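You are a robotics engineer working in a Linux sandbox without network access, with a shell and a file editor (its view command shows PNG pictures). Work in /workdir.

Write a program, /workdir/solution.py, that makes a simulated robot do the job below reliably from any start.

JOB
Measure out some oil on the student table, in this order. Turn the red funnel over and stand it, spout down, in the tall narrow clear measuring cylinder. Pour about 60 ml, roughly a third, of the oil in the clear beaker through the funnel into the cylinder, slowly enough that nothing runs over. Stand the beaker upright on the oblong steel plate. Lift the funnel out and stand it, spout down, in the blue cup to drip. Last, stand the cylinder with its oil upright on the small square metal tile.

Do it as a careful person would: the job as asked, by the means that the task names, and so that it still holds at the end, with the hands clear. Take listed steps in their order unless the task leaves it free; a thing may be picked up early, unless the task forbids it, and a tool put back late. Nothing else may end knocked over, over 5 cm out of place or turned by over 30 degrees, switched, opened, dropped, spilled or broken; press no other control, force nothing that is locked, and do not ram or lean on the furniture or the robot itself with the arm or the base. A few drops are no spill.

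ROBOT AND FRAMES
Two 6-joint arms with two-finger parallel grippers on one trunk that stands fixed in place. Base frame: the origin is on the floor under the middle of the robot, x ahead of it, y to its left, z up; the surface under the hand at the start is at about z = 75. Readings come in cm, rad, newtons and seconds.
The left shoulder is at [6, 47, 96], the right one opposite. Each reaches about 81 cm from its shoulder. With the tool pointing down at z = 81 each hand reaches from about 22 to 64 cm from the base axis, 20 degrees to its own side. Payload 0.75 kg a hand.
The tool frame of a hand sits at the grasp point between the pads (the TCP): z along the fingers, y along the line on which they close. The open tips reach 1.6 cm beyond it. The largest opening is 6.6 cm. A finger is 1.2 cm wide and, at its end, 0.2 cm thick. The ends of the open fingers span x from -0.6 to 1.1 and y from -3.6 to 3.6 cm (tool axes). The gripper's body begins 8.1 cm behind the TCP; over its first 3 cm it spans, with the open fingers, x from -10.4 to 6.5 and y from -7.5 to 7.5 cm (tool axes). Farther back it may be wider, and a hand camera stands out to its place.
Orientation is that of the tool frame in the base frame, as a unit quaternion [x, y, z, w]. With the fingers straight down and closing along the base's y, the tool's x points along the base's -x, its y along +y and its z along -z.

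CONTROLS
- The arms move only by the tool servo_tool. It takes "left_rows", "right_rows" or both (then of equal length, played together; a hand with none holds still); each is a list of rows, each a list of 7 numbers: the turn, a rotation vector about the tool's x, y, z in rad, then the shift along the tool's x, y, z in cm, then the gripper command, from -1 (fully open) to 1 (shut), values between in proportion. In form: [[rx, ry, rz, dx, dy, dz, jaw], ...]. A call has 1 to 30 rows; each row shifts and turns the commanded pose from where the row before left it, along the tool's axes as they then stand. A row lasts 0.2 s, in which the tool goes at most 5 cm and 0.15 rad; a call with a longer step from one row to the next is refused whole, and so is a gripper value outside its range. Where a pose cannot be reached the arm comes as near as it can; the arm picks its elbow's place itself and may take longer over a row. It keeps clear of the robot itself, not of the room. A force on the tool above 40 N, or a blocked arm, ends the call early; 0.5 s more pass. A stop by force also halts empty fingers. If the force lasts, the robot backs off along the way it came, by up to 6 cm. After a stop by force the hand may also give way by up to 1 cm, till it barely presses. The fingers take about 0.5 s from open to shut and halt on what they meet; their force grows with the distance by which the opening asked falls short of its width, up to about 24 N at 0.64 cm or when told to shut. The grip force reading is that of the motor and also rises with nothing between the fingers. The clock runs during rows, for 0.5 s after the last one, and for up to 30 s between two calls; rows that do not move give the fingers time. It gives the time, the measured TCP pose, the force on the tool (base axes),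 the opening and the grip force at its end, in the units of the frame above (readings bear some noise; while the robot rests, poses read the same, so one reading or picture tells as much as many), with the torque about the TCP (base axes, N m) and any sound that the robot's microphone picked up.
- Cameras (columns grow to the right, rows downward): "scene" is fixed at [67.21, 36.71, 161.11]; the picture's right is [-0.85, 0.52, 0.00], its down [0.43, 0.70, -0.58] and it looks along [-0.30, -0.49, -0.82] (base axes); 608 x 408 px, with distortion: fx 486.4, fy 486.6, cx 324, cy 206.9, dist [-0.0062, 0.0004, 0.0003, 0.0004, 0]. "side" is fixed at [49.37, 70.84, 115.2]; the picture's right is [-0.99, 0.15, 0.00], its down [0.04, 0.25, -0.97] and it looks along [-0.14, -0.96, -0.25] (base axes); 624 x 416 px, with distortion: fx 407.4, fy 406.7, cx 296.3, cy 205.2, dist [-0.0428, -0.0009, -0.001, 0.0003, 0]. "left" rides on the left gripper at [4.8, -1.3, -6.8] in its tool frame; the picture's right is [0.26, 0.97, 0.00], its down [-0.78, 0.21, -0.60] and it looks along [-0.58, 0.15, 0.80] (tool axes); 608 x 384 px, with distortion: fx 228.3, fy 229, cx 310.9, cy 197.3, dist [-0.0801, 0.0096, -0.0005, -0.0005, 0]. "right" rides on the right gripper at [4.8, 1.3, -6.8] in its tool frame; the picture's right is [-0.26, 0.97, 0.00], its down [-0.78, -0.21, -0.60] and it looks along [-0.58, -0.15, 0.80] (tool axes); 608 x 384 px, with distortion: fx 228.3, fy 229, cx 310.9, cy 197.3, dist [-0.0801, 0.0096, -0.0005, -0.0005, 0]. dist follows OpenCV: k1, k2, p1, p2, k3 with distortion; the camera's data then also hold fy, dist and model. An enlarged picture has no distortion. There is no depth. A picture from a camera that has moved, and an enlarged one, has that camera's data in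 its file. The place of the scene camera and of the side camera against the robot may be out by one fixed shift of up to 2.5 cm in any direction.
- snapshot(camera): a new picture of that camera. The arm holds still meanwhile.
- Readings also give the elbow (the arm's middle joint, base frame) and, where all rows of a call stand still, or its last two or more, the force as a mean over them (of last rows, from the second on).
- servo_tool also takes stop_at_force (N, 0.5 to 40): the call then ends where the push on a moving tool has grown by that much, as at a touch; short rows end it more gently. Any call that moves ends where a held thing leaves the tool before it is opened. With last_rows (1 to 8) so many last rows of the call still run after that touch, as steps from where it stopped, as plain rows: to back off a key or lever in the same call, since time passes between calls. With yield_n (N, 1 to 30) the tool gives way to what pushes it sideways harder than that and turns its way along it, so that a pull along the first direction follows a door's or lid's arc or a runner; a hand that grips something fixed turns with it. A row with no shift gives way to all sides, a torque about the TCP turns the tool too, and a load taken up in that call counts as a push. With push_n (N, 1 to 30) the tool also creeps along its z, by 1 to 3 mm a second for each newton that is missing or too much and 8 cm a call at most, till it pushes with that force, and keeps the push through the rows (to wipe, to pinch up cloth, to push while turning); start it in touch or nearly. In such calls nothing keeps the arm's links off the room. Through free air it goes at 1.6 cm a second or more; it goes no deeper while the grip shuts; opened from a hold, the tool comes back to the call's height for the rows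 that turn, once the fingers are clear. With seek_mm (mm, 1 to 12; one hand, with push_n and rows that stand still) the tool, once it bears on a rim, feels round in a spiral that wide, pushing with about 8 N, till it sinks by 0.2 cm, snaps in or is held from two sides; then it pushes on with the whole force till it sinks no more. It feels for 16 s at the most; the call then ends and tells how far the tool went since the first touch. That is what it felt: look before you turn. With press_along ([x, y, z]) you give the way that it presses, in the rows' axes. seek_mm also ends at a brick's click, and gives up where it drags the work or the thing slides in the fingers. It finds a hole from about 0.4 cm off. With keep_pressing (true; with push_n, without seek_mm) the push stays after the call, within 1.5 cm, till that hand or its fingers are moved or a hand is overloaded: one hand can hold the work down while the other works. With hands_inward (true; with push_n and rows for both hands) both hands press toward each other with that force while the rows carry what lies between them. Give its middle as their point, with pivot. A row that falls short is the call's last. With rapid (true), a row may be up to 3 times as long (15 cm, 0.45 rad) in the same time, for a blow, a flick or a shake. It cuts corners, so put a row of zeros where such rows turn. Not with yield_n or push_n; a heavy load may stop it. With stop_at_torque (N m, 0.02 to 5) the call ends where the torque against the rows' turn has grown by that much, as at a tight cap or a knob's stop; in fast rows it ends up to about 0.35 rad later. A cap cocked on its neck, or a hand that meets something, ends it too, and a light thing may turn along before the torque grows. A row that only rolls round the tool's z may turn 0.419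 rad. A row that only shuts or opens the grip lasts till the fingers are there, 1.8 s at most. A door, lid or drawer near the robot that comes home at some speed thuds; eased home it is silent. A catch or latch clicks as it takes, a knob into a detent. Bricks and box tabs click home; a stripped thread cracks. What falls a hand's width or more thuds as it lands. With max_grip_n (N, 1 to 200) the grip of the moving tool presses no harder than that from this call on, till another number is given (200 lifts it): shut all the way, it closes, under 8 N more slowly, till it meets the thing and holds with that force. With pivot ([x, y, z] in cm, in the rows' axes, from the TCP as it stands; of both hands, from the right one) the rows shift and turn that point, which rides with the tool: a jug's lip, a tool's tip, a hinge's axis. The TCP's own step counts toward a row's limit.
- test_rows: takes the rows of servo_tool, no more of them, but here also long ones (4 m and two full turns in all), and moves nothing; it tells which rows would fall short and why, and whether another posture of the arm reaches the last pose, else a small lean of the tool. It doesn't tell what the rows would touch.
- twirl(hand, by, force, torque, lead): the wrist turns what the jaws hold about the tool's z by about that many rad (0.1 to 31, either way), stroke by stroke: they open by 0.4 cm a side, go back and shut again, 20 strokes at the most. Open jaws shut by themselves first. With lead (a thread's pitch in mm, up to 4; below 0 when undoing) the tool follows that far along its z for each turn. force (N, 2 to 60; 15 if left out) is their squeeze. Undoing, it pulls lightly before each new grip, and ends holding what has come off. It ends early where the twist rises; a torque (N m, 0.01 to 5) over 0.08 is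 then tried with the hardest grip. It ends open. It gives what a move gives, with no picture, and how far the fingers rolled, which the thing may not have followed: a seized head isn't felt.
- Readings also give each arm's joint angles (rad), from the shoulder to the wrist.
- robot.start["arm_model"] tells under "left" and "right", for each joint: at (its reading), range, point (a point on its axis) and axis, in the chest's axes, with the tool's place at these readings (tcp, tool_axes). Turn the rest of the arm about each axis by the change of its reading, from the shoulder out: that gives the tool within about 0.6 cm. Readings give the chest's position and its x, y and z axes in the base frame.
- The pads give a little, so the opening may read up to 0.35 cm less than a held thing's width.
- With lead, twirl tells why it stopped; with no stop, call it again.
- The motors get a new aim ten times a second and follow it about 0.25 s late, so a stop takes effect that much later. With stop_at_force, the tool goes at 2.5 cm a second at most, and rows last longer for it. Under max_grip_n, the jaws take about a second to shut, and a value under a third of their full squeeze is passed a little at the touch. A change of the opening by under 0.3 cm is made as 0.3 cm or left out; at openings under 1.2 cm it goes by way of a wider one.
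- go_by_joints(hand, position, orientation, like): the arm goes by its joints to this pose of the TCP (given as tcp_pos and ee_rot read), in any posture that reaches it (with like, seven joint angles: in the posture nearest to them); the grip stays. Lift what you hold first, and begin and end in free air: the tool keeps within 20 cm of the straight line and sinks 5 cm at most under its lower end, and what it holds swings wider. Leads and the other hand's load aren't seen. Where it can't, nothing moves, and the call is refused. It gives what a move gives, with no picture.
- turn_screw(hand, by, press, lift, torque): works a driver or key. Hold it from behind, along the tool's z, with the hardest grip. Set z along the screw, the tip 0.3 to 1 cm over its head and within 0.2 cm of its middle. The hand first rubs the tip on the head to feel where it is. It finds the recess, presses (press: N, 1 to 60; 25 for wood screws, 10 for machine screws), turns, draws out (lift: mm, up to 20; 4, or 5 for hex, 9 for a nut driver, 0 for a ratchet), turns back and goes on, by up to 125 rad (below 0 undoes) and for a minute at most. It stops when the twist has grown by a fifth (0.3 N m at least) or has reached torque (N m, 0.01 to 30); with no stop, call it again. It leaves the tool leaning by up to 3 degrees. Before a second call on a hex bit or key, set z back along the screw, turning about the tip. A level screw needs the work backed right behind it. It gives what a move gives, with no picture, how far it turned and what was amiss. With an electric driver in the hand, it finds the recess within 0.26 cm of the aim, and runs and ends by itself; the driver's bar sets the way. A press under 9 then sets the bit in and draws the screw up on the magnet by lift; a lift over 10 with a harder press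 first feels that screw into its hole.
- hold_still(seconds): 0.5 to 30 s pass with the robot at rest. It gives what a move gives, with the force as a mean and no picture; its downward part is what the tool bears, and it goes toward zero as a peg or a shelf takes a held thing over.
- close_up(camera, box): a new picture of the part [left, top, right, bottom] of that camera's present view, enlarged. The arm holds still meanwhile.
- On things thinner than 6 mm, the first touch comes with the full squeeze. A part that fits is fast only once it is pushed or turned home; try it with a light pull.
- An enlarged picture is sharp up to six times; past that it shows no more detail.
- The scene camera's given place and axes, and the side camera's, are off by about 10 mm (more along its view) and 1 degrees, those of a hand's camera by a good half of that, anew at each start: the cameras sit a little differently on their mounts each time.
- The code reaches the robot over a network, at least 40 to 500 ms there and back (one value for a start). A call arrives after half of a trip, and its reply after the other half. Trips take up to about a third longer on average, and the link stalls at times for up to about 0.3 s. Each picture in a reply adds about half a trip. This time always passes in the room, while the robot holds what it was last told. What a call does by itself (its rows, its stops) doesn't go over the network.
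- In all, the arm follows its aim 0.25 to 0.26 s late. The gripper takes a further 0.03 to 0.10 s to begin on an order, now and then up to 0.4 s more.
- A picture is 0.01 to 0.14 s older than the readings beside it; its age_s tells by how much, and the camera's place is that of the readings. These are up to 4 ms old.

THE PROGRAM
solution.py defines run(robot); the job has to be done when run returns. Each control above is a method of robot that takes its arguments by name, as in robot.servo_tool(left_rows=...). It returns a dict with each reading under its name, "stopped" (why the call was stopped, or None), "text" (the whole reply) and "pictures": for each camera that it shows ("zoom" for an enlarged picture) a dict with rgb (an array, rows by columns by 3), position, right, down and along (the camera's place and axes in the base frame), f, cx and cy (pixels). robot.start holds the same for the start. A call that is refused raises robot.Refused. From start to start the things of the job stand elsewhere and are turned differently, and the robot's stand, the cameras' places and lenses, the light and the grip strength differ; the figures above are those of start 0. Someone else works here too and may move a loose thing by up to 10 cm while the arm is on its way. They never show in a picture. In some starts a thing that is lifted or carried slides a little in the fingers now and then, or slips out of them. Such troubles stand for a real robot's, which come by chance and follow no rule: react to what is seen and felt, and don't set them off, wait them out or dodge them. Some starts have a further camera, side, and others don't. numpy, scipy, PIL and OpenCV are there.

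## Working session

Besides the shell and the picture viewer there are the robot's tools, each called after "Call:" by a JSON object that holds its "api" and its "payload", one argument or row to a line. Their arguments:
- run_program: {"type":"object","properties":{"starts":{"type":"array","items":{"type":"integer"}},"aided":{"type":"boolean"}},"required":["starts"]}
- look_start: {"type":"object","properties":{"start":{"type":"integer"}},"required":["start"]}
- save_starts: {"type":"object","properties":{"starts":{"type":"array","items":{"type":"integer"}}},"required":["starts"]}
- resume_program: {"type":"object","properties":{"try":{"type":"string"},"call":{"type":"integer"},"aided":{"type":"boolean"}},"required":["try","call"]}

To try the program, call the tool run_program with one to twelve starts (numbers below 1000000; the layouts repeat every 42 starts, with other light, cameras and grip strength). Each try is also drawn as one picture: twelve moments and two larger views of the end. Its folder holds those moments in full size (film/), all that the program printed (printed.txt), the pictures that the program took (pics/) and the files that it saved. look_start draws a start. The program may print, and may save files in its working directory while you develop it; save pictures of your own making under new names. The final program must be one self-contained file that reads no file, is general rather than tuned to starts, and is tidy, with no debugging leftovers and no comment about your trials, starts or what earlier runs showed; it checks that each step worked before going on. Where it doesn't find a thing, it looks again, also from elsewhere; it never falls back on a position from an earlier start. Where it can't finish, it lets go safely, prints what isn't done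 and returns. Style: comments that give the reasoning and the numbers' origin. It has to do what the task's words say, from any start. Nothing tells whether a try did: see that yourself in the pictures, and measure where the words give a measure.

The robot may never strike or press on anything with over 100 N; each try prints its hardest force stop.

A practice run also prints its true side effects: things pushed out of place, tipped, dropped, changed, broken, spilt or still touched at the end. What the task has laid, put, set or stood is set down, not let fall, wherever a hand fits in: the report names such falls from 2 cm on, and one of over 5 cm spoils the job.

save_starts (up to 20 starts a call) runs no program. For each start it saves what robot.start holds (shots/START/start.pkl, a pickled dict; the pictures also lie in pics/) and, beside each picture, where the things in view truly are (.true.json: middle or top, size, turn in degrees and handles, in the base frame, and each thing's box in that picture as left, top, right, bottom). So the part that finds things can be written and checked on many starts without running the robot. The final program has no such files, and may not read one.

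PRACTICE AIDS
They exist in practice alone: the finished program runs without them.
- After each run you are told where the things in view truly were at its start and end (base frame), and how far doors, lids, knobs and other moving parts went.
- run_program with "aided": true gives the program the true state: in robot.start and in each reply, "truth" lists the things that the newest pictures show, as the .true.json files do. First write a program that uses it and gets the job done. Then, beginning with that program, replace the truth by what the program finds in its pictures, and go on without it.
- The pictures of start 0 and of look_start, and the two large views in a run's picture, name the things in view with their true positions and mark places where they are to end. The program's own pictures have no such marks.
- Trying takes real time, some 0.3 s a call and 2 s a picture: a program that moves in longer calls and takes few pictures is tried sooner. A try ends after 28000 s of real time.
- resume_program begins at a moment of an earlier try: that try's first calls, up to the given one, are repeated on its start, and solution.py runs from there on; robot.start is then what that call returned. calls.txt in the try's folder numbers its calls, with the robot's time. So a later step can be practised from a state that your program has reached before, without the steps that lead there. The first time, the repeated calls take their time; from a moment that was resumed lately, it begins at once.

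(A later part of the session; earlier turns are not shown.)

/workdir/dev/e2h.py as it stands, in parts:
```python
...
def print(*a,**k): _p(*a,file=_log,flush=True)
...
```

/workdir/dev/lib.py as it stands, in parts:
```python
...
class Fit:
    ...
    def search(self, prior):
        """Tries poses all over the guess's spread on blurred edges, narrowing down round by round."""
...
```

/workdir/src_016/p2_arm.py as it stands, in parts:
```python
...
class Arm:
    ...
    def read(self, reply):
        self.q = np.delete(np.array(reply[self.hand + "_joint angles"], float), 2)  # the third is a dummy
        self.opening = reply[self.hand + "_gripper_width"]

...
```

```bash
cd /workdir; cat dev/dbg.py; echo ------; cat dev/inj.py; echo -----; ls runs/034_start521; head -20 runs/034_start521/servo.txt
```

```text
# ===== development wrapper =====
import pickle,time,traceback,sys
np.set_printoptions(precision=2,suppress=True,linewidth=220)
_log=open('log.txt','w')
def say(*a): print(*a,file=_log,flush=True)
LONG=dict(zip(['funnel','measuring cylinder','fresh oil beaker','steel slide plate','condensate cup','polished metal tile'],['funnel','cylinder','beaker','plate','cup','tile']))
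WIDTHS={}
class Spy:
    def __init__(s,r): s.r=r; s.start=r.start; s.Refused=r.Refused; s.n=0; s.t=0; s.truth={}; s.pics=0; s.note(r.start)
    def note(s,rep):
        s.t=rep.get('time',s.t)
        for t in rep.get('truth',[]):
            if t['name'] in LONG:
                n=LONG[t['name']]; o=s.truth.get(n)
                if o is not None and JOB and n not in JOB[0].world.holder and (np.abs(np.subtract(o['centre'],t['centre'])).max()>0.25 or abs(o['tilt']-t['tilt'])>2): say('   TRUTH',s.n,n,o['centre'],'->',t['centre'],'tilt',t['tilt'],'yaw',o['yaw'],t['yaw'])
                s.truth[n]=t
        if JOB and 'left_gripper_width' in rep:
            for n in GLASSES:
                h=JOB[0].world.holder.get(n)
                if h: WIDTHS.setdefault(n,[]).append((s.n,rep[h+'_gripper_width']))
        if rep.get('stopped'): say('   STOPPED',s.n,rep['stopped'])
        for l in rep.get('text','').split('\n'):
            if 'sound' in l.lower() or 'heard' in l.lower(): say('   SOUND',s.n,l[:200])
    def __getattr__(s,k):
        def f(**a):
            rep=getattr(s.r,k)(**a); s.n+=1; s.note(rep); return rep
        return f
JOB=[]
_init=Job.__init__
def init(s,robot): _init(s,robot); JOB.append(s)
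Job.__init__=init
def centre_of(w,n):
    T=w.pose(n); h=SLAB[n][2]/2 if n in SLAB else PROFILE[n][-1,0]/2
    p=np.array([0,0,h,1.])
    if n=='funnel':
        a=np.angle(np.exp(1j*w.tab_places()).sum()); p[:2]=np.cos(a),np.sin(a)
    return (T@p)[:3],np.degrees(np.arccos(min(1,abs(T[2,2]))))
FITS=[]; VIEWS=[]
_fit=World.fit
def fit(s,view,name,*a,**k):
    f=_fit(s,view,name,*a,**k); f.ok=False; FITS.append(f); return f
World.fit=fit
_acc=World.accept
def acc(s,f): f.ok=True; _acc(s,f)
World.accept=acc
_sight=World.sight
def sight(s,views,name):
    k=len(FITS); r=_sight(s,views,name); FITS[k:]=r; return r
World.sight=sight
def paint(im,f):
    if f.seen<12: return
    for p,n,h in zip(f.pixels,f.normals,getattr(f,'hits',[0]*999)):
        a=tuple(np.round(p*16).astype(int).tolist()); b=tuple(np.round((p+2.5*n)*16).astype(int).tolist())
        cv2.line(im,a,b,((0,255,0) if f.ok else (255,255,0)) if h else (255,0,255),1,cv2.LINE_AA,4)
def report(s,tag):
    views=[]
    for f in FITS:
        if not any(f.view is v for v in views): views.append(f.view)
    for v in views:
        im=v.rgb.astype(np.uint8); o=''
        for f in FITS:
            if f.view is v:
                paint(im,f)
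                if f.share>0.2: o+=f' {f.name[:3]}{"" if f.ok else "!"}{"*" if np.abs(f.doubt).max()>0.3 else ""} {f.matched}/{f.seen}'+(f'(m{np.sqrt(f.change@np.linalg.solve(f.prior,f.change)):.0f})' if f.ok and f.change@np.linalg.solve(f.prior,f.change)>12 else '')
        k=v.number; cv2.imwrite(f'v{k:03d}.jpg',im[...,::-1])
        if tag!='survey': say(f'   v{k} {v.hand[0]}',o)
    FITS.clear(); o=''
    for n,t in s.robot.truth.items():
        if n in s.world.anchor and (n in s.world.holder or tag=='survey'):
            c,tl=centre_of(s.world,n); o+=f' {n[:3]} {c-t["centre"]}'+(f' tilt {tl:.0f}/{t["tilt"]} z{t["foot_top_z"][0]}' if n in s.world.holder else '')
    if o: say('   err',o)
import copy
def wrap_(cls,name,after=None,quiet=False):
    f=getattr(cls,name)
    def g(s,*a,**k):
        if not quiet: say(f'[{s.robot.n} t{s.robot.t:.0f}]',name,*[x for x in a if isinstance(x,(str,float,int))])
        r=f(s,*a,**k)
        if after: after(s,r,*a)
        return r
    setattr(cls,name,g)
wrap_(Job,'look',lambda s,r,*a:report(s,''),True); wrap_(Job,'survey',lambda s,r,*a:report(s,'survey'))
wrap_(Job,'look_around',lambda s,r,*a:report(s,'survey'))
for n in ['pick','set_down','pass_funnel','pour','dose','recover','let_go','put_away','stand_clear']: wrap_(Job,n)
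_gauge=World.gauge_beaker
def gauge(s,*a):
    k=len(FITS); _gauge(s,*a); del FITS[k:]; say('   gauge %.2f'%s.fill['beaker'])
World.gauge_beaker=gauge
_loc=Job.locate
def loc(s,views,name,*a):
    k=len(FITS); _loc(s,views,name,*a); FITS[k:]=[f for f in FITS[k:] if f.ok]
    if s.robot.n>14 or name in s.world.lost: say('   locate',name,'LOST' if name in s.world.lost else s.world.place(name))
Job.locate=loc
wrap_(Job,'follow',lambda s,r,h,p,pace,*a:pace>0.5 and say(f'  [{s.robot.n}] go',h[0],s.arms[h].q,'tcp',s.world.tool(h)[:3,3].round(0),'miss %.2f'%s.arms[h].miss()),True)
wrap_(Job,'grip',lambda s,r,h,w,*a:w==0 and say(f'  [{s.robot.n}] shut',h,s.arms[h].opening,'miss %.2f'%s.arms[h].miss()),True)
_lev=oil_level
def oil_level(world,before,view,known):
    s=JOB[0]; r=_lev(world,before,view,known); T=invert(world.camera(view))@world.pose('cylinder'); tilt=np.arccos(s.world.pose('beaker')[2,2].clip(-1,1)); im=view.rgb.astype(np.uint8)
    for p in np.vstack([view.project(apply(T,ring(radius('cylinder',z)-WALL,z,np.arange(24)*np.pi/12)[0])) for z in (FLOOR,r)]): cv2.circle(im,tuple(p.round().astype(int).tolist()),1,(0,255,0),-1)
    cv2.imwrite(f'v{view.number:03d}.jpg',im[...,::-1])
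    say(f'   [{s.robot.n} t{s.robot.t:.0f}] v{view.number} tilt {np.degrees(tilt):.1f}/{s.robot.truth.get("beaker",{}).get("tilt")} holds {beaker_holds(tilt):.0f} fill {world.fill["beaker"]:.2f} level {r:.2f} ml {np.interp(r+LEVEL_BIAS,LEVELS,volumes("cylinder")):.1f}')
    return r
def attempt(s,action):
    try: action(); return True
    except (Trouble,s.robot.Refused) as t:
        report(s,'survey'); say(f'[{s.robot.n}] TROUBLE',t,[f.name for f in traceback.extract_tb(sys.exc_info()[2]) if f.name not in('g','f','attempt','<lambda>')]); print('Trouble:',t); return False
Job.attempt=attempt
DUMP=[]
_view=Job.view
def view(s,hand,picture=None):
    v=_view(s,hand,picture); d={k:x for k,x in v.__dict__.items() if k not in('rgb','brightness','clear','cache')}
    v.number=len(DUMP); cv2.imwrite(f'r{v.number:03d}.png',v.rgb.astype(np.uint8)[...,::-1])
    DUMP.append((s.robot.n,d,copy.deepcopy(s.world.__dict__) if hasattr(s,'world') else None,copy.deepcopy(s.robot.truth)))
    return v
Job.view=view
_run=run
def run(robot):
    t0=time.time(); c0=time.process_time()
    try: _run(Spy(robot))
    except Exception: say(traceback.format_exc()[-900:]); print('EXC',traceback.format_exc()[-200:])
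    for n,w in WIDTHS.items(): say('WIDTHS',n,' '.join(f'{k}:{x}' for i,(k,x) in enumerate(w) if i==0 or x!=w[i-1][1]))
    pickle.dump(DUMP,open('dump.pkl','wb'))
    import resource; say('real',round(time.time()-t0),'cpu',round(time.process_time()-c0),'MB',resource.getrusage(0).ru_maxrss//1024)
_cl=open('servo.txt','w'); SERVO=[]
_send=Arm.send
def send(a,commands,jaw):
    c0=a.command.copy(); q0=a.q
    try: _send(a,commands,jaw)
    finally:
        SERVO.append((a.robot.n,a.hand,c0,q0,np.array(commands),a.q,a.goal.copy(),a.trim.copy()))
        print(a.robot.n,a.hand[0],len(commands),commands[-1],np.round(a.q-commands[-1],2),'miss %.2f'%a.miss(),'trim %.3f'%np.abs(a.trim).max(),file=_cl,flush=True)
        if a.miss()>2: say('   MISS',a.robot.n,a.hand,'%.1f'%a.miss()); pickle.dump(SERVO,open('servo.pkl','wb'))
Arm.send=send
------
# ===== fault injection (development only) =====
import os
IR=[None]; DONE=set()
def irng(s):
    if IR[0] is None:
        IR[0]=np.random.default_rng(int(s.robot.start['pictures']['left']['rgb'].sum())); say('cwd',os.getcwd())
    return IR[0]
def once(s,key,p):
    if key in DONE: return False
    DONE.add(key); return irng(s).random()<p
def ghost(s,name):
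    r=irng(s); a=r.uniform(0,6.3); d=r.uniform(3,10); w=s.world
    names=['funnel','cylinder'] if name in('funnel','cylinder') and s.rests('funnel','cylinder') else [name]
    for n in names: w.anchor[n]=shift(d*np.cos(a),d*np.sin(a))@w.anchor[n]
    say('   INJECT ghost',names,round(d,1)); print('inject ghost',names,round(d,1))
_gn=Job.go_near
def go_near(s,hand,way,name,pace):
    hit=once(s,(name,len(s.steps_left())),PG); late=irng(s).random()<0.5
    if hit and not late:
        c=s.confirm
        def confirm(*a):
            del s.confirm; ghost(s,name); return c(*a)
        s.confirm=confirm
    _gn(s,hand,way,name,pace)
    if hit and late: ghost(s,name)
Job.go_near=go_near
_pk=Job.pick
def pick(s,name,grips,outlook):
    _pk(s,name,grips,outlook); hand=s.world.holder[name]; a=s.arms[hand]
    if name=='cylinder' and once(s,('slide',len(s.steps_left())),PS):
        say('   INJECT slide'); print('inject slide'); p=s.tool(hand)
        s.glide(hand,raised(p,-3.5),0.1); a.grip(5.8,3); s.glide(hand,raised(p,-0.3),0.1); a.grip(0.0,4)
    if name=='funnel' and grips is BY_SPOUT and once(s,'dropspout',PD):
        say('   INJECT drop spout'); print('inject drop spout'); s.glide(hand,raised(s.tool(hand),-5),0.2); a.grip(4.0,1); s.glide(hand,raised(s.tool(hand),8),0.3); a.grip(0.0,2)
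Job.pick=pick
_pf=Job.pass_funnel
def pass_funnel(s,giver,outlook):
    _pf(s,giver,outlook)
    if once(s,'fallen',PF):
        w=s.world; hand=w.holder['funnel']; spots=s.free_spots('funnel')
        room=[min(length((T[:3,3]-w.place(n))[:2]) for n in THINGS if n!='funnel') for T in spots]
        for k in np.argsort(room)[::-1][:10]:
            goal=raised(spots[k],14.5)@turn(Y,np.pi); m,q=s.rate_held_place('funnel',goal)
            if s.ranked(m): break
        else: return
        say('   INJECT fallen',spots[k][:3,3],room[k]); print('inject fallen'); c=s.ranked(m)[0]
        s.go(giver,overlook(giver,*OVERLOOKS[-1])); s.go(hand,q[c][0]); s.glide(hand,raised(s.tool(hand),-10),0.3)
        s.arms[hand].grip(3.0,1); s.glide(hand,BY_RIM.backed(s.tool(hand),7),0.6); s.arms[hand].grip(0.0,2); s.check_hold('funnel')
Job.pass_funnel=pass_funnel
_lv2=oil_level
def oil_level(world,before,view,known):
    r=_lv2(world,before,view,known)
    if 1.2<r<3.0 and once(JOB[0],'misread',PM): say('   INJECT misread'); print('inject misread'); return 4.6
    return r
_jr=Job.run
def jrun(s):
    _jr(s)
    try:
        if s.steps_left(): return
        w=s.world; print('END',{n:s.robot.truth[n]['centre'] for n in THINGS})
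        g=side_grips([12.0],[0.15,0.3,0.45],0.2,opening=FULL_OPENING,widths=(4.0,5.5)); DONE.update({('slide',1),('cylinder',0),('cylinder',1),('slide',0)})
        s.whim=0; _pk(s,'cylinder',g,lambda h:0); hand=w.holder['cylinder']; a=s.arms[hand]
        s.attempt(lambda:s.glide(hand,raised(s.tool(hand),8)))
        q=a.goal.copy(); q[5]-=2.8*np.sign(q[5]); a.follow(q[None],0.25); s.robot.hold_still(seconds=30); s.view(OTHER[hand]); print('tipped',s.robot.truth['cylinder']['tilt'])
    except Trouble as t: print('probe failed',t)
Job.run=jrun
PG,PS,PD,PF,PM=0.25,0.6,0.0,0.5,0.4
-----
calls.txt
dump.pkl
film
film.png
log.txt
pics
printed.txt
r000.png
r001.png
r002.png
r003.png
r004.png
r005.png
r006.png
r007.png
r008.png
r009.png
r010.png
r011.png
r012.png
r013.png
r014.png
r015.png
r016.png
r017.png
r018.png
r019.png
r020.png
r021.png
r022.png
r023.png
r024.png
r025.png
r026.png
r027.png
r028.png
r029.png
r030.png
r031.png
r032.png
r033.png
r034.png
r035.png
r036.png
r037.png
r038.png
r039.png
r040.png
r041.png
r042.png
r043.png
r044.png
r045.png
r046.png
r047.png
r048.png
r049.png
r050.png
r051.png
r052.png
r053.png
r054.png
r055.png
r056.png
r057.png
r058.png
r059.png
r060.png
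r061.png
r062.png
r063.png
r064.png
r065.png
r066.png
r067.png
r068.png
r069.png
r070.png
r071.png
r072.png
r073.png
r074.png
r075.png
r076.png
r077.png
r078.png
r079.png
r080.png
r081.png
r082.png
r083.png
r084.png
r085.png
r086.png
r087.png
r088.png
r089.png
r090.png
r091.png
r092.png
r093.png
r094.png
r095.png
r096.png
r097.png
servo.txt
solution.py
v000.jpg
v001.jpg
v002.jpg
v003.jpg
v004.jpg
v005.jpg
v006.jpg
v007.jpg
v008.jpg
v009.jpg
v010.jpg
v011.jpg
v012.jpg
v013.jpg
v014.jpg
v015.jpg
v016.jpg
v017.jpg
v018.jpg
v019.jpg
v020.jpg
v021.jpg
v022.jpg
v023.jpg
v024.jpg
v025.jpg
v026.jpg
v027.jpg
v028.jpg
v029.jpg
v030.jpg
v031.jpg
v032.jpg
v033.jpg
v034.jpg
v035.jpg
v036.jpg
v037.jpg
v038.jpg
v040.jpg
v041.jpg
v042.jpg
v043.jpg
v044.jpg
v045.jpg
v046.jpg
v048.jpg
v049.jpg
v050.jpg
v051.jpg
v052.jpg
v053.jpg
v054.jpg
v055.jpg
v056.jpg
v058.jpg
v059.jpg
v060.jpg
v061.jpg
v062.jpg
v063.jpg
v064.jpg
v065.jpg
v066.jpg
v067.jpg
v068.jpg
v069.jpg
v070.jpg
v071.jpg
v072.jpg
v073.jpg
v074.jpg
v075.jpg
v076.jpg
v077.jpg
v078.jpg
v079.jpg
v080.jpg
v081.jpg
v082.jpg
v083.jpg
v084.jpg
v085.jpg
v086.jpg
v087.jpg
v088.jpg
v089.jpg
v090.jpg
v091.jpg
v092.jpg
v093.jpg
v094.jpg
v095.jpg
v096.jpg
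v097.jpg
3 l 23 [ 0.28  0.17  1.28  0.39  1.4  -0.98] [ 0.    0.01  0.01 -0.01  0.    0.  ] miss 0.31 trim 0.000
5 l 18 [ 0.57 -0.5   1.99  0.09  1.01 -0.15] [-0.01  0.02 -0.    0.01  0.01 -0.01] miss 0.15 trim 0.000
9 r 23 [ 0.28  0.17  1.28  0.39  1.4  -0.98] [ 0.    0.01  0.01 -0.01  0.    0.01] miss 0.35 trim 0.000
11 r 18 [ 0.57 -0.5   1.99  0.09  1.01 -0.15] [-0.01  0.02 -0.    0.01  0.01 -0.01] miss 0.17 trim 0.000
13 l 15 [ 0.87  0.07  1.78  0.3   0.89 -0.55] [-0.    0.    0.01 -0.01  0.01  0.01] miss 0.06 trim 0.000
14 r 5 [ 0.57 -0.5   1.99  0.09  1.01 -0.15] [-0.    0.02  0.    0.01  0.01 -0.01] miss 0.12 trim 0.000
15 r 15 [ 0.6  -0.03  2.25 -0.3  -0.07 -0.03] [-0.    0.   -0.    0.03  0.01 -0.03] miss 0.33 trim 0.000
18 r 12 [ 0.61  0.29  2.45 -0.76 -0.87  0.24] [-0.    0.   -0.   -0.    0.01 -0.  ] miss 0.17 trim 0.000
21 l 5 [ 0.87  0.07  1.78  0.3   0.89 -0.55] [-0.    0.01  0.01 -0.    0.    0.  ] miss 0.45 trim 0.000
22 r 5 [ 0.61  0.29  2.45 -0.76 -0.87  0.24] [-0.    0.01 -0.   -0.    0.   -0.  ] miss 0.44 trim 0.000
23 r 18 [ 0.43  0.06  2.63 -0.98 -0.91  0.33] [ 0.    0.03 -0.01 -0.    0.01 -0.  ] miss 0.10 trim 0.000
24 r 5 [ 0.43  0.06  2.63 -0.98 -0.91  0.33] [ 0.    0.02 -0.    0.    0.01  0.  ] miss 0.18 trim 0.000
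25 r 5 [ 0.43  0.06  2.63 -0.98 -0.91  0.33] [ 0.    0.02 -0.    0.    0.01  0.  ] miss 0.15 trim 0.000
28 l 5 [ 0.85 -0.03  1.7   0.16  1.22 -0.45] [-0.    0.03  0.02  0.   -0.01 -0.  ] miss 0.33 trim 0.000
29 r 5 [ 0.43  0.06  2.63 -0.98 -0.91  0.33] [ 0.    0.02  0.   -0.    0.01 -0.  ] miss 0.20 trim 0.000
32 r 14 [ 0.64  0.47  2.03 -1.33 -0.94  0.61] [-0.    0.    0.01  0.    0.01 -0.01] miss 0.08 trim 0.000
34 r 5 [ 0.69  0.51  1.98 -1.28 -0.9   0.6 ] [-0.    0.    0.02 -0.   -0.   -0.  ] miss 0.10 trim 0.000
36 r 5 [ 0.73  0.56  1.93 -1.25 -0.88  0.6 ] [-0.    0.    0.02  0.   -0.   -0.01] miss 0.15 trim 0.000
37 r 2 [ 0.73  0.53  1.93 -1.26 -0.88  0.61] [-0.    0.03  0.01  0.    0.   -0.  ] miss 0.16 trim 0.008
38 r 2 [ 0.73  0.52  1.95 -1.25 -0.89  0.6 ] [-0.    0.04 -0.   -0.01  0.01  0.01] miss 0.23 trim 0.004
```

```bash
cd /workdir; python3 - <<'E'
import glob,re,numpy as np
for f in sorted(glob.glob('runs/034_*/servo.txt')):
    L=open(f).read().split('\n')[:-1]
    m=np.array([float(re.search(r'miss (\S+)',l).group(1)) for l in L])
    print(f,len(m),np.percentile(m,[50,90,99,100]).round(2))
    for l,x in zip(L,m):
        if x>1.0: print('   ',l)
E
grep -n -B12 -A25 TROUBLE runs/034_start521/log.txt | cut -c1-220
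```

```text
runs/034_start268/servo.txt 199 [0.36 0.69 1.03 1.66]
    91 r 5 [ 1.1  -0.21  2.37  0.21 -0.74  2.61] [ 0.    0.02 -0.    0.01  0.01 -0.01] miss 1.48 trim 0.007
    142 l 6 [ 0.52  0.53  1.48 -1.53 -0.02  1.4 ] [-0.    0.06  0.02  0.06 -0.   -0.06] miss 1.66 trim 0.006
    144 l 6 [ 0.53  0.41  1.49 -1.37  0.31  1.46] [-0.    0.05  0.01 -0.   -0.01  0.  ] miss 1.02 trim 0.006
    244 r 10 [0.35 0.82 0.75 0.44 0.83 1.71] [ 0.    0.01  0.01 -0.    0.01 -0.  ] miss 1.02 trim 0.010
runs/034_start418/servo.txt 162 [0.32 0.57 0.75 1.21]
    96 l 6 [ 0.42  0.37  2.07 -1.16 -0.35  0.73] [ 0.    0.05  0.   -0.01 -0.    0.  ] miss 1.21 trim 0.006
runs/034_start520/servo.txt 198 [0.34 0.67 1.06 1.37]
    92 r 5 [ 1.1  -0.21  2.36  0.21 -0.72  2.61] [-0.    0.03  0.   -0.01  0.01  0.01] miss 1.14 trim 0.009
    144 l 6 [ 0.62  0.35  1.58 -1.47  0.03  1.39] [-0.01  0.06  0.01  0.08 -0.01 -0.09] miss 1.37 trim 0.007
    231 r 2 [0.61 0.47 1.32 0.85 1.17 0.81] [ 0.    0.05 -0.   -0.   -0.    0.01] miss 1.06 trim 0.016
runs/034_start521/servo.txt 168 [0.32 0.54 0.81 1.12]
    192 r 5 [ 0.3   0.44  1.29  0.78  1.02 -1.33] [ 0.    0.02  0.01 -0.    0.   -0.  ] miss 1.12 trim 0.006
runs/034_start522/servo.txt 164 [0.31 0.64 0.83 0.9 ]
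runs/034_start523/servo.txt 153 [0.31 0.48 0.72 0.88]
2-   gauge 5.69
3-   err  fun [ 0.94 -0.12  0.02] cyl [0.75 0.06 0.  ] bea [0.74 0.34 0.  ] pla [0.59 0.31 0.  ] cup [ 1.07 -0.02 -0.01] til [0.62 0.08 0.05]
4-[12 t28] pick funnel
5-  [13] go l [ 0.86  0.07  1.79  0.29  0.9  -0.54] tcp [32. 11. 99.] miss 0.06
6-  [15] go r [ 0.59 -0.03  2.25 -0.27 -0.06 -0.07] tcp [ 44. -21.  97.] miss 0.33
7-   v8 l  cup 44/44 fun 73/76 pla! 12/12 cyl 44/62
8-   v9 r  cup 22/23 pla 52/52 cyl 50/56 bea 61/66
9-   TRUTH 18 funnel [34.5, -6.6, 81.2] -> [32.3, 1.5, 81.2] tilt 0 yaw 94.0 94.0
10-  [18] go r [ 0.61  0.29  2.45 -0.76 -0.86  0.24] tcp [ 33. -14.  88.] miss 0.17
11-   v10 r  cup 51/52 fun! 0/40 pla 49/52 til! 20/40 cyl 20/35 bea 26/28
12-   v11 l  cup 44/44 fun! 0/76 pla! 0/11 cyl 52/64
13-   err  fun [ 2.99 -8.04  0.01] cyl [0.79 0.18 0.  ] bea [ 0.69  0.23 -0.  ] pla [ 0.63  0.17 -0.  ] cup [0.87 0.22 0.02] til [0.57 0.12 0.05]
14:[20] TROUBLE not seen in place: funnel ['next_step', 'set_up', 'funnel_into', 'pick', 'close_in', 'confirm']
15-[20 t56] recover
16-[25 t71] look_around
17-   locate funnel [33.02  0.62 75.01]
18-   err  fun [0.73 0.11 0.04] cyl [0.77 0.17 0.  ] bea [ 0.64  0.22 -0.  ] pla [ 0.59  0.12 -0.  ] cup [0.87 0.23 0.02] til [0.64 0.12 0.05]
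19-[27 t71] pick funnel
20-  [28] go l [ 0.85  0.01  1.72  0.16  1.21 -0.46] tcp [ 31.  15. 102.] miss 0.33
21-   v14 l  cup 52/52 fun 71/78 pla 33/48 til 22/22 cyl 49/53 bea! 8/22
22-   v15 r  cup 52/52 fun 53/53 pla 48/52 til 24/25 cyl 52/64 bea 56/66
23-  [32] go r [ 0.64  0.47  2.04 -1.33 -0.93  0.61] tcp [34. -6. 88.] miss 0.08
24-   v16 r  fun 38/38 pla 50/52 til 14/14 cyl 31/43 bea 60/66
25-   v17 r  fun 34/34 pla 50/52 til 12/12 cyl 27/41 bea 60/66
26-   v18 r  fun 34/34 pla 48/52 til 12/12 cyl 31/39 bea 60/66
27-  [42] shut right 1.63 miss 0.25
28-   v19 r  pla 38/38 cyl! 19/40 bea 50/61 fun 31/32
29-   v20 l  cup 52/52 pla 34/49 til 20/20 cyl 36/54 bea! 9/19 fun 64/67
30-   err  fun [ 0.67 -0.06 -0.03] tilt 0/0 z85.1
31-[46 t113] pass_funnel right
32-  [47] go l [ 1.1  -0.17  1.18  0.01  1.61  0.07] tcp [ 23.  15. 126.] miss 0.17
33-  [49] go r [ 1.34  0.26  2.05  0.73 -1.19  2.4 ] tcp [ 29.   0. 109.] miss 0.45
34-   v21 r  pla! 0/11 cyl 31/51 fun 32/32
35-   v22 l  cup 52/52 pla 37/52 cyl 49/64 fun 54/60
36-   err  fun [ 0.43 -0.01  0.23] tilt 11/169 z104.7
37-  [53] go l [ 1.22 -0.23  1.49 -0.23  1.2  -1.49] tcp [ 24.  11. 122.] miss 0.29
38-   v23 l  cup 52/52 til 36/36 cyl! 2/13 fun 25/40
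39-   err  fun [0.3  0.04 0.13] tilt 11/169 z104.8
```

```bash
cd /workdir; grep -n -B25 -A12 "TROUBLE" runs/031_start268/log.txt | cut -c1-220 | head -120; grep -n "" runs/031_start268/calls.txt | sed -n 95,135p | cut -c1-260
```

```text
81-   v43 l  cup 50/50 pla 40/40
82-   v44 r  cup 48/52 fun 36/38 pla 52/52 til 28/28 cyl 47/48 bea 60/66
83-  [112] go l [ 0.4   0.75  1.68 -1.56 -0.65  0.93] tcp [52. 14. 80.] miss 0.22
84-   v45 l  fun 15/19 pla 25/29 til! 0/11 cyl 22/25 bea 51/64
85-   v46 l  fun! 15/16 pla 21/24 cyl 20/20 bea 45/60
86-   gauge 5.63
87-   v48 l  pla 16/16 cyl 17/17 bea 41/60
88-  [120] shut left 6.23 miss 0.18
89-   v49 l  pla! 13/13 til 40/40 cyl 13/16 bea 34/50
90-   v50 r  cup 47/52 fun 36/38 pla 51/52 til 28/28 cyl 46/48 bea 41/54
91-   err  bea [ 0.79 -0.19  0.01] tilt 1/1 z79.1
92-  [124] go r [ 0.27  0.25  1.71  0.81  1.1  -1.7 ] tcp [ 46. -23.  97.] miss 0.27
93-  [132] go l [ 0.85  0.45  1.47 -1.2   0.58  1.41] tcp [ 54.   7. 101.] miss 4.94
94-   v51 l  cup 16/17 bea! 28/52
95-   v52 r  cup 28/29 fun 60/64 pla 52/52 til 40/40 cyl 50/54 bea 32/46
96-   err  bea [ 0.87 -0.3  -0.04] tilt 6/7 z97.3
97-  [137] go l [ 1.18  0.5   1.32 -1.    1.    1.43] tcp [ 41.  -1. 100.] miss 3.62
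98-   v53 l  cup 25/26 fun 24/29 pla 28/28 bea 31/50
99-   v54 r  cup 27/29 fun 61/63 pla 52/52 til 40/40 cyl 51/54 bea! 18/45
100-   err  bea [ 0.92 -0.2   0.23] tilt 1/4 z97.1
101-[139 t306] dose left
102-   TRUTH 142 funnel [45.5, 1.1, 91.2] -> [46.3, 1.0, 91.4] tilt 172 yaw 81.0 79.0
103-   TRUTH 142 cylinder [45.1, 0.3, 83.5] -> [45.4, 0.1, 83.6] tilt 2 yaw -142.0 -141.0
104-   TRUTH 143 funnel [46.3, 1.0, 91.4] -> [45.7, 1.3, 91.4] tilt 170 yaw 79.0 78.0
105-   err  fun [ 0.49 -0.32 -0.17] cyl [ 0.73 -0.3  -0.03] bea [ 0.72 -0.7   0.93] tilt 1/4 z96.4 pla [ 1.01 -0.49 -0.02] cup [ 0.95 -0.39 -0.  ] til [ 0.8  -0.3   0.05]
106:[145] TROUBLE the left arm was stopped (it fell short) ['next_step', 'pour', 'dose', 'glide', 'follow', 'settle', 'follow', 'send']
107-[145 t320] recover
108-   v56 l  cup 26/29 fun* 23/24 pla 30/31 bea! 27/50
109-   v57 r  cup 28/29 fun 59/62 pla 52/52 til 40/40 cyl 51/54 bea 25/40
110-   err  bea [ 0.9  -0.3   0.14] tilt 3/4 z96.4
111-[148 t322] pour
112-  [149] go r [ 0.26  0.25  1.71  0.81  1.11 -1.71] tcp [ 46. -24.  97.] miss 0.22
113-   v58 l  cup 26/26 fun 25/25 pla 28/28 bea* 33/50
114-   v59 r  cup 29/30 fun 59/60 pla 52/52 til 40/40 cyl 50/54 bea 25/39
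115-   err  bea [ 0.76 -0.22 -0.03] tilt 3/4 z96.4
116-  [153] go l [ 1.11  0.48  1.31 -0.89  0.79  1.17] tcp [ 43.  -3. 101.] miss 0.80
117-   v60 l  fun 11/15 bea* 37/50
118-   v61 r  cup 28/30 fun 69/70 pla 52/52 til 40/40 cyl 50/54 bea 32/54
95:95 217.8 s snapshot
96:96 219.7 s servo_tool
97:97 224.4 s servo_tool
98:98 225.7 s servo_tool
99:99 227.1 s servo_tool
100:100 227.5 s snapshot
101:101 228.0 s snapshot
102:102 231.0 s servo_tool
103:103 233.4 s servo_tool
104:104 238.7 s servo_tool
105:105 239.1 s snapshot
106:106 242.1 s servo_tool
107:107 247.1 s servo_tool
108:108 249.0 s servo_tool
109:109 254.3 s servo_tool
110:110 254.6 s snapshot
111:111 255.2 s snapshot
112:112 258.8 s servo_tool
113:113 259.2 s snapshot
114:114 261.7 s servo_tool
115:115 262.1 s snapshot
116:116 264.8 s servo_tool
117:117 265.1 s snapshot
118:118 265.9 s snapshot
119:119 270.6 s servo_tool
120:120 273.0 s servo_tool
121:121 276.6 s servo_tool
122:122 277.0 s snapshot
123:123 277.6 s snapshot
124:124 281.1 s servo_tool
125:125 283.4 s servo_tool
126:126 285.6 s servo_tool
127:127 287.6 s servo_tool
128:128 289.3 s servo_tool
129:129 291.4 s servo_tool
130:130 293.6 s servo_tool
131:131 295.6 s servo_tool
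132:132 297.7 s servo_tool
133:133 298.1 s snapshot
134:134 298.6 s snapshot
135:135 301.5 s servo_tool
```

```bash
cd /workdir; cp solution.py dev/sol_034_dbg.py; cat > solution.py <<'E'
def run(robot):
    s=robot.start
    print(s.get('text','')[:1500])
    print(list(s.keys()))
E
```

```text
(no output)
```

Call:
{"api": "resume_program", "payload": {
  "try": "031_start268",
  "call": 129,
  "aided": true
}}

```text
start 268: the program ran to its end; ended at 292 s after 0 calls; force stops 0; side effects: sample new is still touched; picture: runs/035_start268/film.png
truly, at the start (base frame, cm): funnel middle [42.9, -23.9, 81.2], turned 14.0 degrees; measuring cylinder middle [62.3, -8.4, 83.5], turned -168.0 degrees; fresh oil beaker middle [53.5, 9.0, 79.5], turned -92.0 degrees; steel slide plate middle [69.2, 17.7, 75.6], turned 114.0 degrees; condensate cup middle [73.7, -18.5, 79.5], turned 61.0 degrees; polished metal tile middle [41.9, -7.4, 75.4], turned 56.0 degrees
truly, at the end (base frame, cm): funnel middle [45.5, 1.1, 91.2], turned 81.0 degrees; measuring cylinder middle [45.1, 0.3, 83.5], turned -142.0 degrees; fresh oil beaker middle [60.5, 14.5, 99.8], turned -45.0 degrees; steel slide plate middle [69.2, 17.7, 75.6], turned 114.0 degrees; condensate cup middle [73.7, -18.5, 79.5], turned 61.0 degrees; polished metal tile middle [41.9, -7.4, 75.4], turned 56.0 degrees; index card middle [65.0, 40.0, 75.1], turned -96.0 degrees; index card middle [48.0, 42.0, 75.1], turned -86.0 degrees; calculator middle [90.0, 29.6, 76.0], turned -100.0 degrees; exercise sheet middle [55.0, -56.0, 75.0], its own corners [[38.8, -47.7, 75.0], [41.7, -68.5, 75.0], [71.2, -64.3, 75.0], [68.2, -43.6, 75.0]], 100% lying open
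time: 291.4
left_tcp_pos: [61.38, 14.4, 98.01]
left_ee_rot: [0.188, 0.829, -0.098, 0.517]
left_wrist_force: [13.0, -6.0, -8.7]
left_moment: [-0.16, 0.05, -0.23]
left_gripper_width: 6.23
left_gripper_force: 32.9
left_joint angles: [0.578, 0.492, 0.0, 1.517, -1.351, 0.154, 1.389]
left_elbow: [22.29, 36.41, 119.61]
right_tcp_pos: [45.51, -22.85, 97.1]
right_ee_rot: [0.67, -0.649, -0.252, -0.258]
right_wrist_force: [-4.3, -0.7, 2.0]
right_moment: [-0.1, -0.18, -0.13]
right_gripper_width: 6.6
right_gripper_force: 0.1
right_joint angles: [0.264, 0.255, 0.0, 1.714, 0.813, 1.108, -1.695]
right_elbow: [18.9, -43.51, 123.49]
left joints allow a turn about the tool's z of: [4.538, -1.745]
chest position: [-0.03, -0.02, 96.0]
chest axes: [[1.0, 0.0, 0.0], [0.0, 1.0, 0.0], [0.0, 0.0, 1.0]]
['stopped', 'text', 'time', 'left_tcp_pos', 'left_ee_rot', 'left_wrist_force', 'left_moment', 'left_gripper_width', 'left_gripper_force', 'left_joint angles', 'left_elbow', 'right_tcp_pos', 'right_ee_rot', 'right_wrist_force', 'right_moment', 'right_gripper_width', 'right_gripper_force', 'right_joint angles', 'right_elbow', "left joints allow a turn about the tool's z of", 'chest position', 'chest axes', 'truth', 'pictures', 'arm_model']
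```

```bash
cd /workdir; cat > solution.py <<'E'
def run(robot):
    s=robot.start
    print([l for l in s.get('text','').split('\n') if not l.startswith(('right','chest'))])
E
```

```text
(no output)
```

Call:
{"api": "resume_program", "payload": {
  "try": "031_start268",
  "call": 130,
  "aided": true
}}

```text
start 268: the program ran to its end; ended at 294 s after 0 calls; force stops 0; side effects: sample new is still touched; picture: runs/036_start268/film.png
truly, at the start (base frame, cm): funnel middle [42.9, -23.9, 81.2], turned 14.0 degrees; measuring cylinder middle [62.3, -8.4, 83.5], turned -168.0 degrees; fresh oil beaker middle [53.5, 9.0, 79.5], turned -92.0 degrees; steel slide plate middle [69.2, 17.7, 75.6], turned 114.0 degrees; condensate cup middle [73.7, -18.5, 79.5], turned 61.0 degrees; polished metal tile middle [41.9, -7.4, 75.4], turned 56.0 degrees
truly, at the end (base frame, cm): funnel middle [45.5, 1.1, 91.2], turned 81.0 degrees; measuring cylinder middle [45.1, 0.3, 83.5], turned -142.0 degrees; fresh oil beaker middle [59.5, 14.6, 102.1], turned -38.0 degrees; steel slide plate middle [69.2, 17.7, 75.6], turned 114.0 degrees; condensate cup middle [73.7, -18.5, 79.5], turned 61.0 degrees; polished metal tile middle [41.9, -7.4, 75.4], turned 56.0 degrees; index card middle [65.0, 40.0, 75.1], turned -96.0 degrees; index card middle [48.0, 42.0, 75.1], turned -86.0 degrees; exercise sheet middle [55.0, -56.0, 75.0], its own corners [[38.8, -47.7, 75.0], [41.7, -68.5, 75.0], [71.2, -64.3, 75.0], [68.2, -43.6, 75.0]], 100% lying open; calculator middle [90.0, 29.6, 76.0], turned -100.0 degrees
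['time: 293.6', 'left_tcp_pos: [60.37, 14.53, 100.39]', 'left_ee_rot: [0.135, 0.837, -0.061, 0.527]', 'left_wrist_force: [-3.2, 5.4, -5.7]', 'left_moment: [-0.07, -0.04, -0.25]', 'left_gripper_width: 6.23', 'left_gripper_force: 32.9', 'left_joint angles: [0.639, 0.45, 0.0, 1.504, -1.29, 0.339, 1.393]', 'left_elbow: [20.79, 36.01, 120.41]', "left joints allow a turn about the tool's z of: [4.363, -1.571]"]
```

Call:
{"api": "resume_program", "payload": {
  "try": "031_start268",
  "call": 128,
  "aided": true
}}

```text
start 268: the program ran to its end; ended at 290 s after 0 calls; force stops 0; side effects: sample new is still touched; picture: runs/037_start268/film.png
truly, at the start (base frame, cm): funnel middle [42.9, -23.9, 81.2], turned 14.0 degrees; measuring cylinder middle [62.3, -8.4, 83.5], turned -168.0 degrees; fresh oil beaker middle [53.5, 9.0, 79.5], turned -92.0 degrees; steel slide plate middle [69.2, 17.7, 75.6], turned 114.0 degrees; condensate cup middle [73.7, -18.5, 79.5], turned 61.0 degrees; polished metal tile middle [41.9, -7.4, 75.4], turned 56.0 degrees
truly, at the end (base frame, cm): funnel middle [45.5, 1.1, 91.2], turned 81.0 degrees; measuring cylinder middle [45.1, 0.3, 83.5], turned -142.0 degrees; fresh oil beaker middle [60.3, 13.2, 96.6], turned -52.0 degrees; steel slide plate middle [69.2, 17.7, 75.6], turned 114.0 degrees; condensate cup middle [73.7, -18.5, 79.5], turned 61.0 degrees; polished metal tile middle [41.9, -7.4, 75.4], turned 56.0 degrees; index card middle [65.0, 40.0, 75.1], turned -96.0 degrees; index card middle [48.0, 42.0, 75.1], turned -86.0 degrees; calculator middle [90.0, 29.6, 76.0], turned -100.0 degrees; exercise sheet middle [55.0, -56.0, 75.0], its own corners [[38.8, -47.7, 75.0],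 [41.7, -68.5, 75.0], [71.2, -64.3, 75.0], [68.2, -43.6, 75.0]], 100% lying open
['time: 289.3', 'left_tcp_pos: [60.68, 13.08, 94.14]', 'left_ee_rot: [0.236, 0.829, -0.139, 0.488]', 'left_wrist_force: [5.5, 0.3, -5.9]', 'left_moment: [-0.15, 0.03, -0.18]', 'left_gripper_width: 6.23', 'left_gripper_force: 32.9', 'left_joint angles: [0.555, 0.548, 0.0, 1.532, -1.307, 0.0, 1.306]', 'left_elbow: [23.59, 36.11, 118.51]', "left hand out of reach, approached as far as the arm can: row 4 (row 4: the arm can't take that pose from this posture; short by 0.9 cm and 0.035 rad)", "left joints allow a turn about the tool's z of: [6.109, -6.109]"]
```

```bash
cd /workdir; sed -n 118,150p runs/034_start268/servo.txt | grep " l " | head -30; grep -n "^13[5-9] l\|^14[0-9] l" runs/034_start268/servo.txt
```

```text
188 l 5 [ 1.06  0.58  1.07 -0.96  1.11  1.32] [ 0.    0.01  0.02 -0.   -0.    0.01] miss 0.39 trim 0.016
189 l 5 [ 0.96  0.59  1.01 -0.93  1.11  1.26] [ 0.    0.01  0.02  0.   -0.    0.  ] miss 0.45 trim 0.016
190 l 5 [ 0.87  0.6   0.95 -0.9   1.11  1.19] [0.01 0.01 0.01 0.01 0.   0.  ] miss 0.32 trim 0.016
191 l 5 [ 0.78  0.69  0.94 -0.93  0.99  1.21] [ 0.    0.01  0.01  0.01  0.01 -0.01] miss 0.60 trim 0.016
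192 l 5 [ 0.7   0.78  0.92 -0.95  0.87  1.21] [ 0.    0.02  0.    0.01  0.01 -0.  ] miss 0.68 trim 0.016
195 l 5 [ 0.62  0.86  0.91 -0.98  0.77  1.22] [ 0.    0.01  0.01  0.01  0.01 -0.  ] miss 0.60 trim 0.016
196 l 5 [ 0.59  0.94  0.93 -1.02  0.66  1.27] [ 0.    0.01  0.01 -0.    0.    0.01] miss 0.56 trim 0.016
197 l 5 [ 0.56  1.02  0.93 -1.07  0.56  1.31] [ 0.    0.01  0.01 -0.    0.01  0.01] miss 0.73 trim 0.016
200 l 9 [ 0.56  0.95  1.   -1.24  0.52  1.52] [ 0.    0.06  0.01 -0.   -0.    0.01] miss 0.63 trim 0.016
201 l 2 [ 0.57  0.95  1.   -1.22  0.52  1.51] [-0.    0.06  0.01 -0.01  0.    0.02] miss 0.13 trim 0.014
202 l 7 [ 0.57  1.06  0.97 -1.31  0.5   1.61] [-0.    0.02  0.01  0.01  0.01 -0.  ] miss 0.37 trim 0.014
203 l 3 [ 0.57  1.    1.   -1.32  0.5   1.62] [-0.    0.07 -0.01  0.    0.    0.  ] miss 0.16 trim 0.008
204 l 2 [ 0.57  1.    1.   -1.31  0.5   1.6 ] [-0.    0.06  0.    0.    0.    0.  ] miss 0.20 trim 0.011
205 l 2 [ 0.57  1.05  0.98 -1.32  0.5   1.62] [-0.    0.01  0.03 -0.03 -0.    0.04] miss 0.44 trim 0.008
208 l 14 [ 0.56  1.09  0.96 -1.33  0.5   1.63] [ 0.    0.01  0.01  0.   -0.    0.  ] miss 0.41 trim 0.008
209 l 7 [ 0.56  1.09  0.96 -1.33  0.5   1.63] [ 0.    0.01  0.01 -0.   -0.    0.01] miss 0.59 trim 0.008
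210 l 3 [ 0.56  1.1   0.95 -1.34  0.5   1.64] [ 0.    0.01  0.01 -0.    0.    0.01] miss 0.77 trim 0.008
211 l 19 [ 0.58  1.01  1.06 -1.42  0.49  1.74] [-0.    0.06 -0.   -0.   -0.    0.  ] miss 0.73 trim 0.008
212 l 19 [ 0.59  0.97  1.14 -1.51  0.51  1.84] [-0.01  0.05 -0.    0.01 -0.01 -0.01] miss 0.71 trim 0.008
215 l 27 [ 0.63  0.82  1.37 -1.63  0.54  2.02] [-0.    0.05 -0.01  0.01 -0.01 -0.01] miss 0.70 trim 0.008
217 l 5 [ 0.63  0.82  1.37 -1.63  0.54  2.02] [-0.    0.05 -0.    0.01 -0.   -0.01] miss 0.62 trim 0.008
218 l 21 [ 0.57  0.39  1.42 -0.51  0.57  0.38] [ 0.01  0.05 -0.   -0.    0.    0.  ] miss 0.50 trim 0.008
219 l 21 [ 0.49  0.08  1.77  0.85  0.85 -1.3 ] [ 0.01  0.04 -0.   -0.01 -0.01  0.01] miss 0.39 trim 0.008
86:135 l 7 [ 0.49  0.89  1.43 -1.6  -0.57  1.08] [-0.    0.01  0.01 -0.   -0.   -0.  ] miss 0.24 trim 0.006
87:136 l 14 [ 0.49  0.74  1.47 -1.72 -0.59  1.21] [-0.    0.05  0.01 -0.    0.01 -0.01] miss 0.66 trim 0.006
89:140 l 6 [ 0.5   0.67  1.48 -1.64 -0.39  1.27] [-0.    0.06  0.01  0.01 -0.   -0.02] miss 0.97 trim 0.006
90:141 l 6 [ 0.51  0.6   1.48 -1.57 -0.2   1.32] [-0.    0.06  0.01  0.   -0.   -0.01] miss 0.98 trim 0.006
91:142 l 6 [ 0.52  0.53  1.48 -1.53 -0.02  1.4 ] [-0.    0.06  0.02  0.06 -0.   -0.06] miss 1.66 trim 0.006
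92:143 l 6 [ 0.53  0.47  1.49 -1.51  0.16  1.49] [-0.    0.06  0.01 -0.04 -0.01  0.04] miss 0.95 trim 0.006
93:144 l 6 [ 0.53  0.41  1.49 -1.37  0.31  1.46] [-0.    0.05  0.01 -0.   -0.01  0.  ] miss 1.02 trim 0.006
94:145 l 6 [ 0.64  0.41  1.44 -1.32  0.44  1.45] [-0.    0.05  0.01  0.01 -0.   -0.  ] miss 0.33 trim 0.006
95:146 l 6 [ 0.75  0.4   1.4  -1.26  0.56  1.44] [-0.    0.05  0.02 -0.01 -0.01  0.01] miss 0.37 trim 0.006
96:147 l 6 [ 0.86  0.4   1.37 -1.2   0.69  1.43] [-0.    0.05  0.02 -0.   -0.01  0.01] miss 0.18 trim 0.006
```

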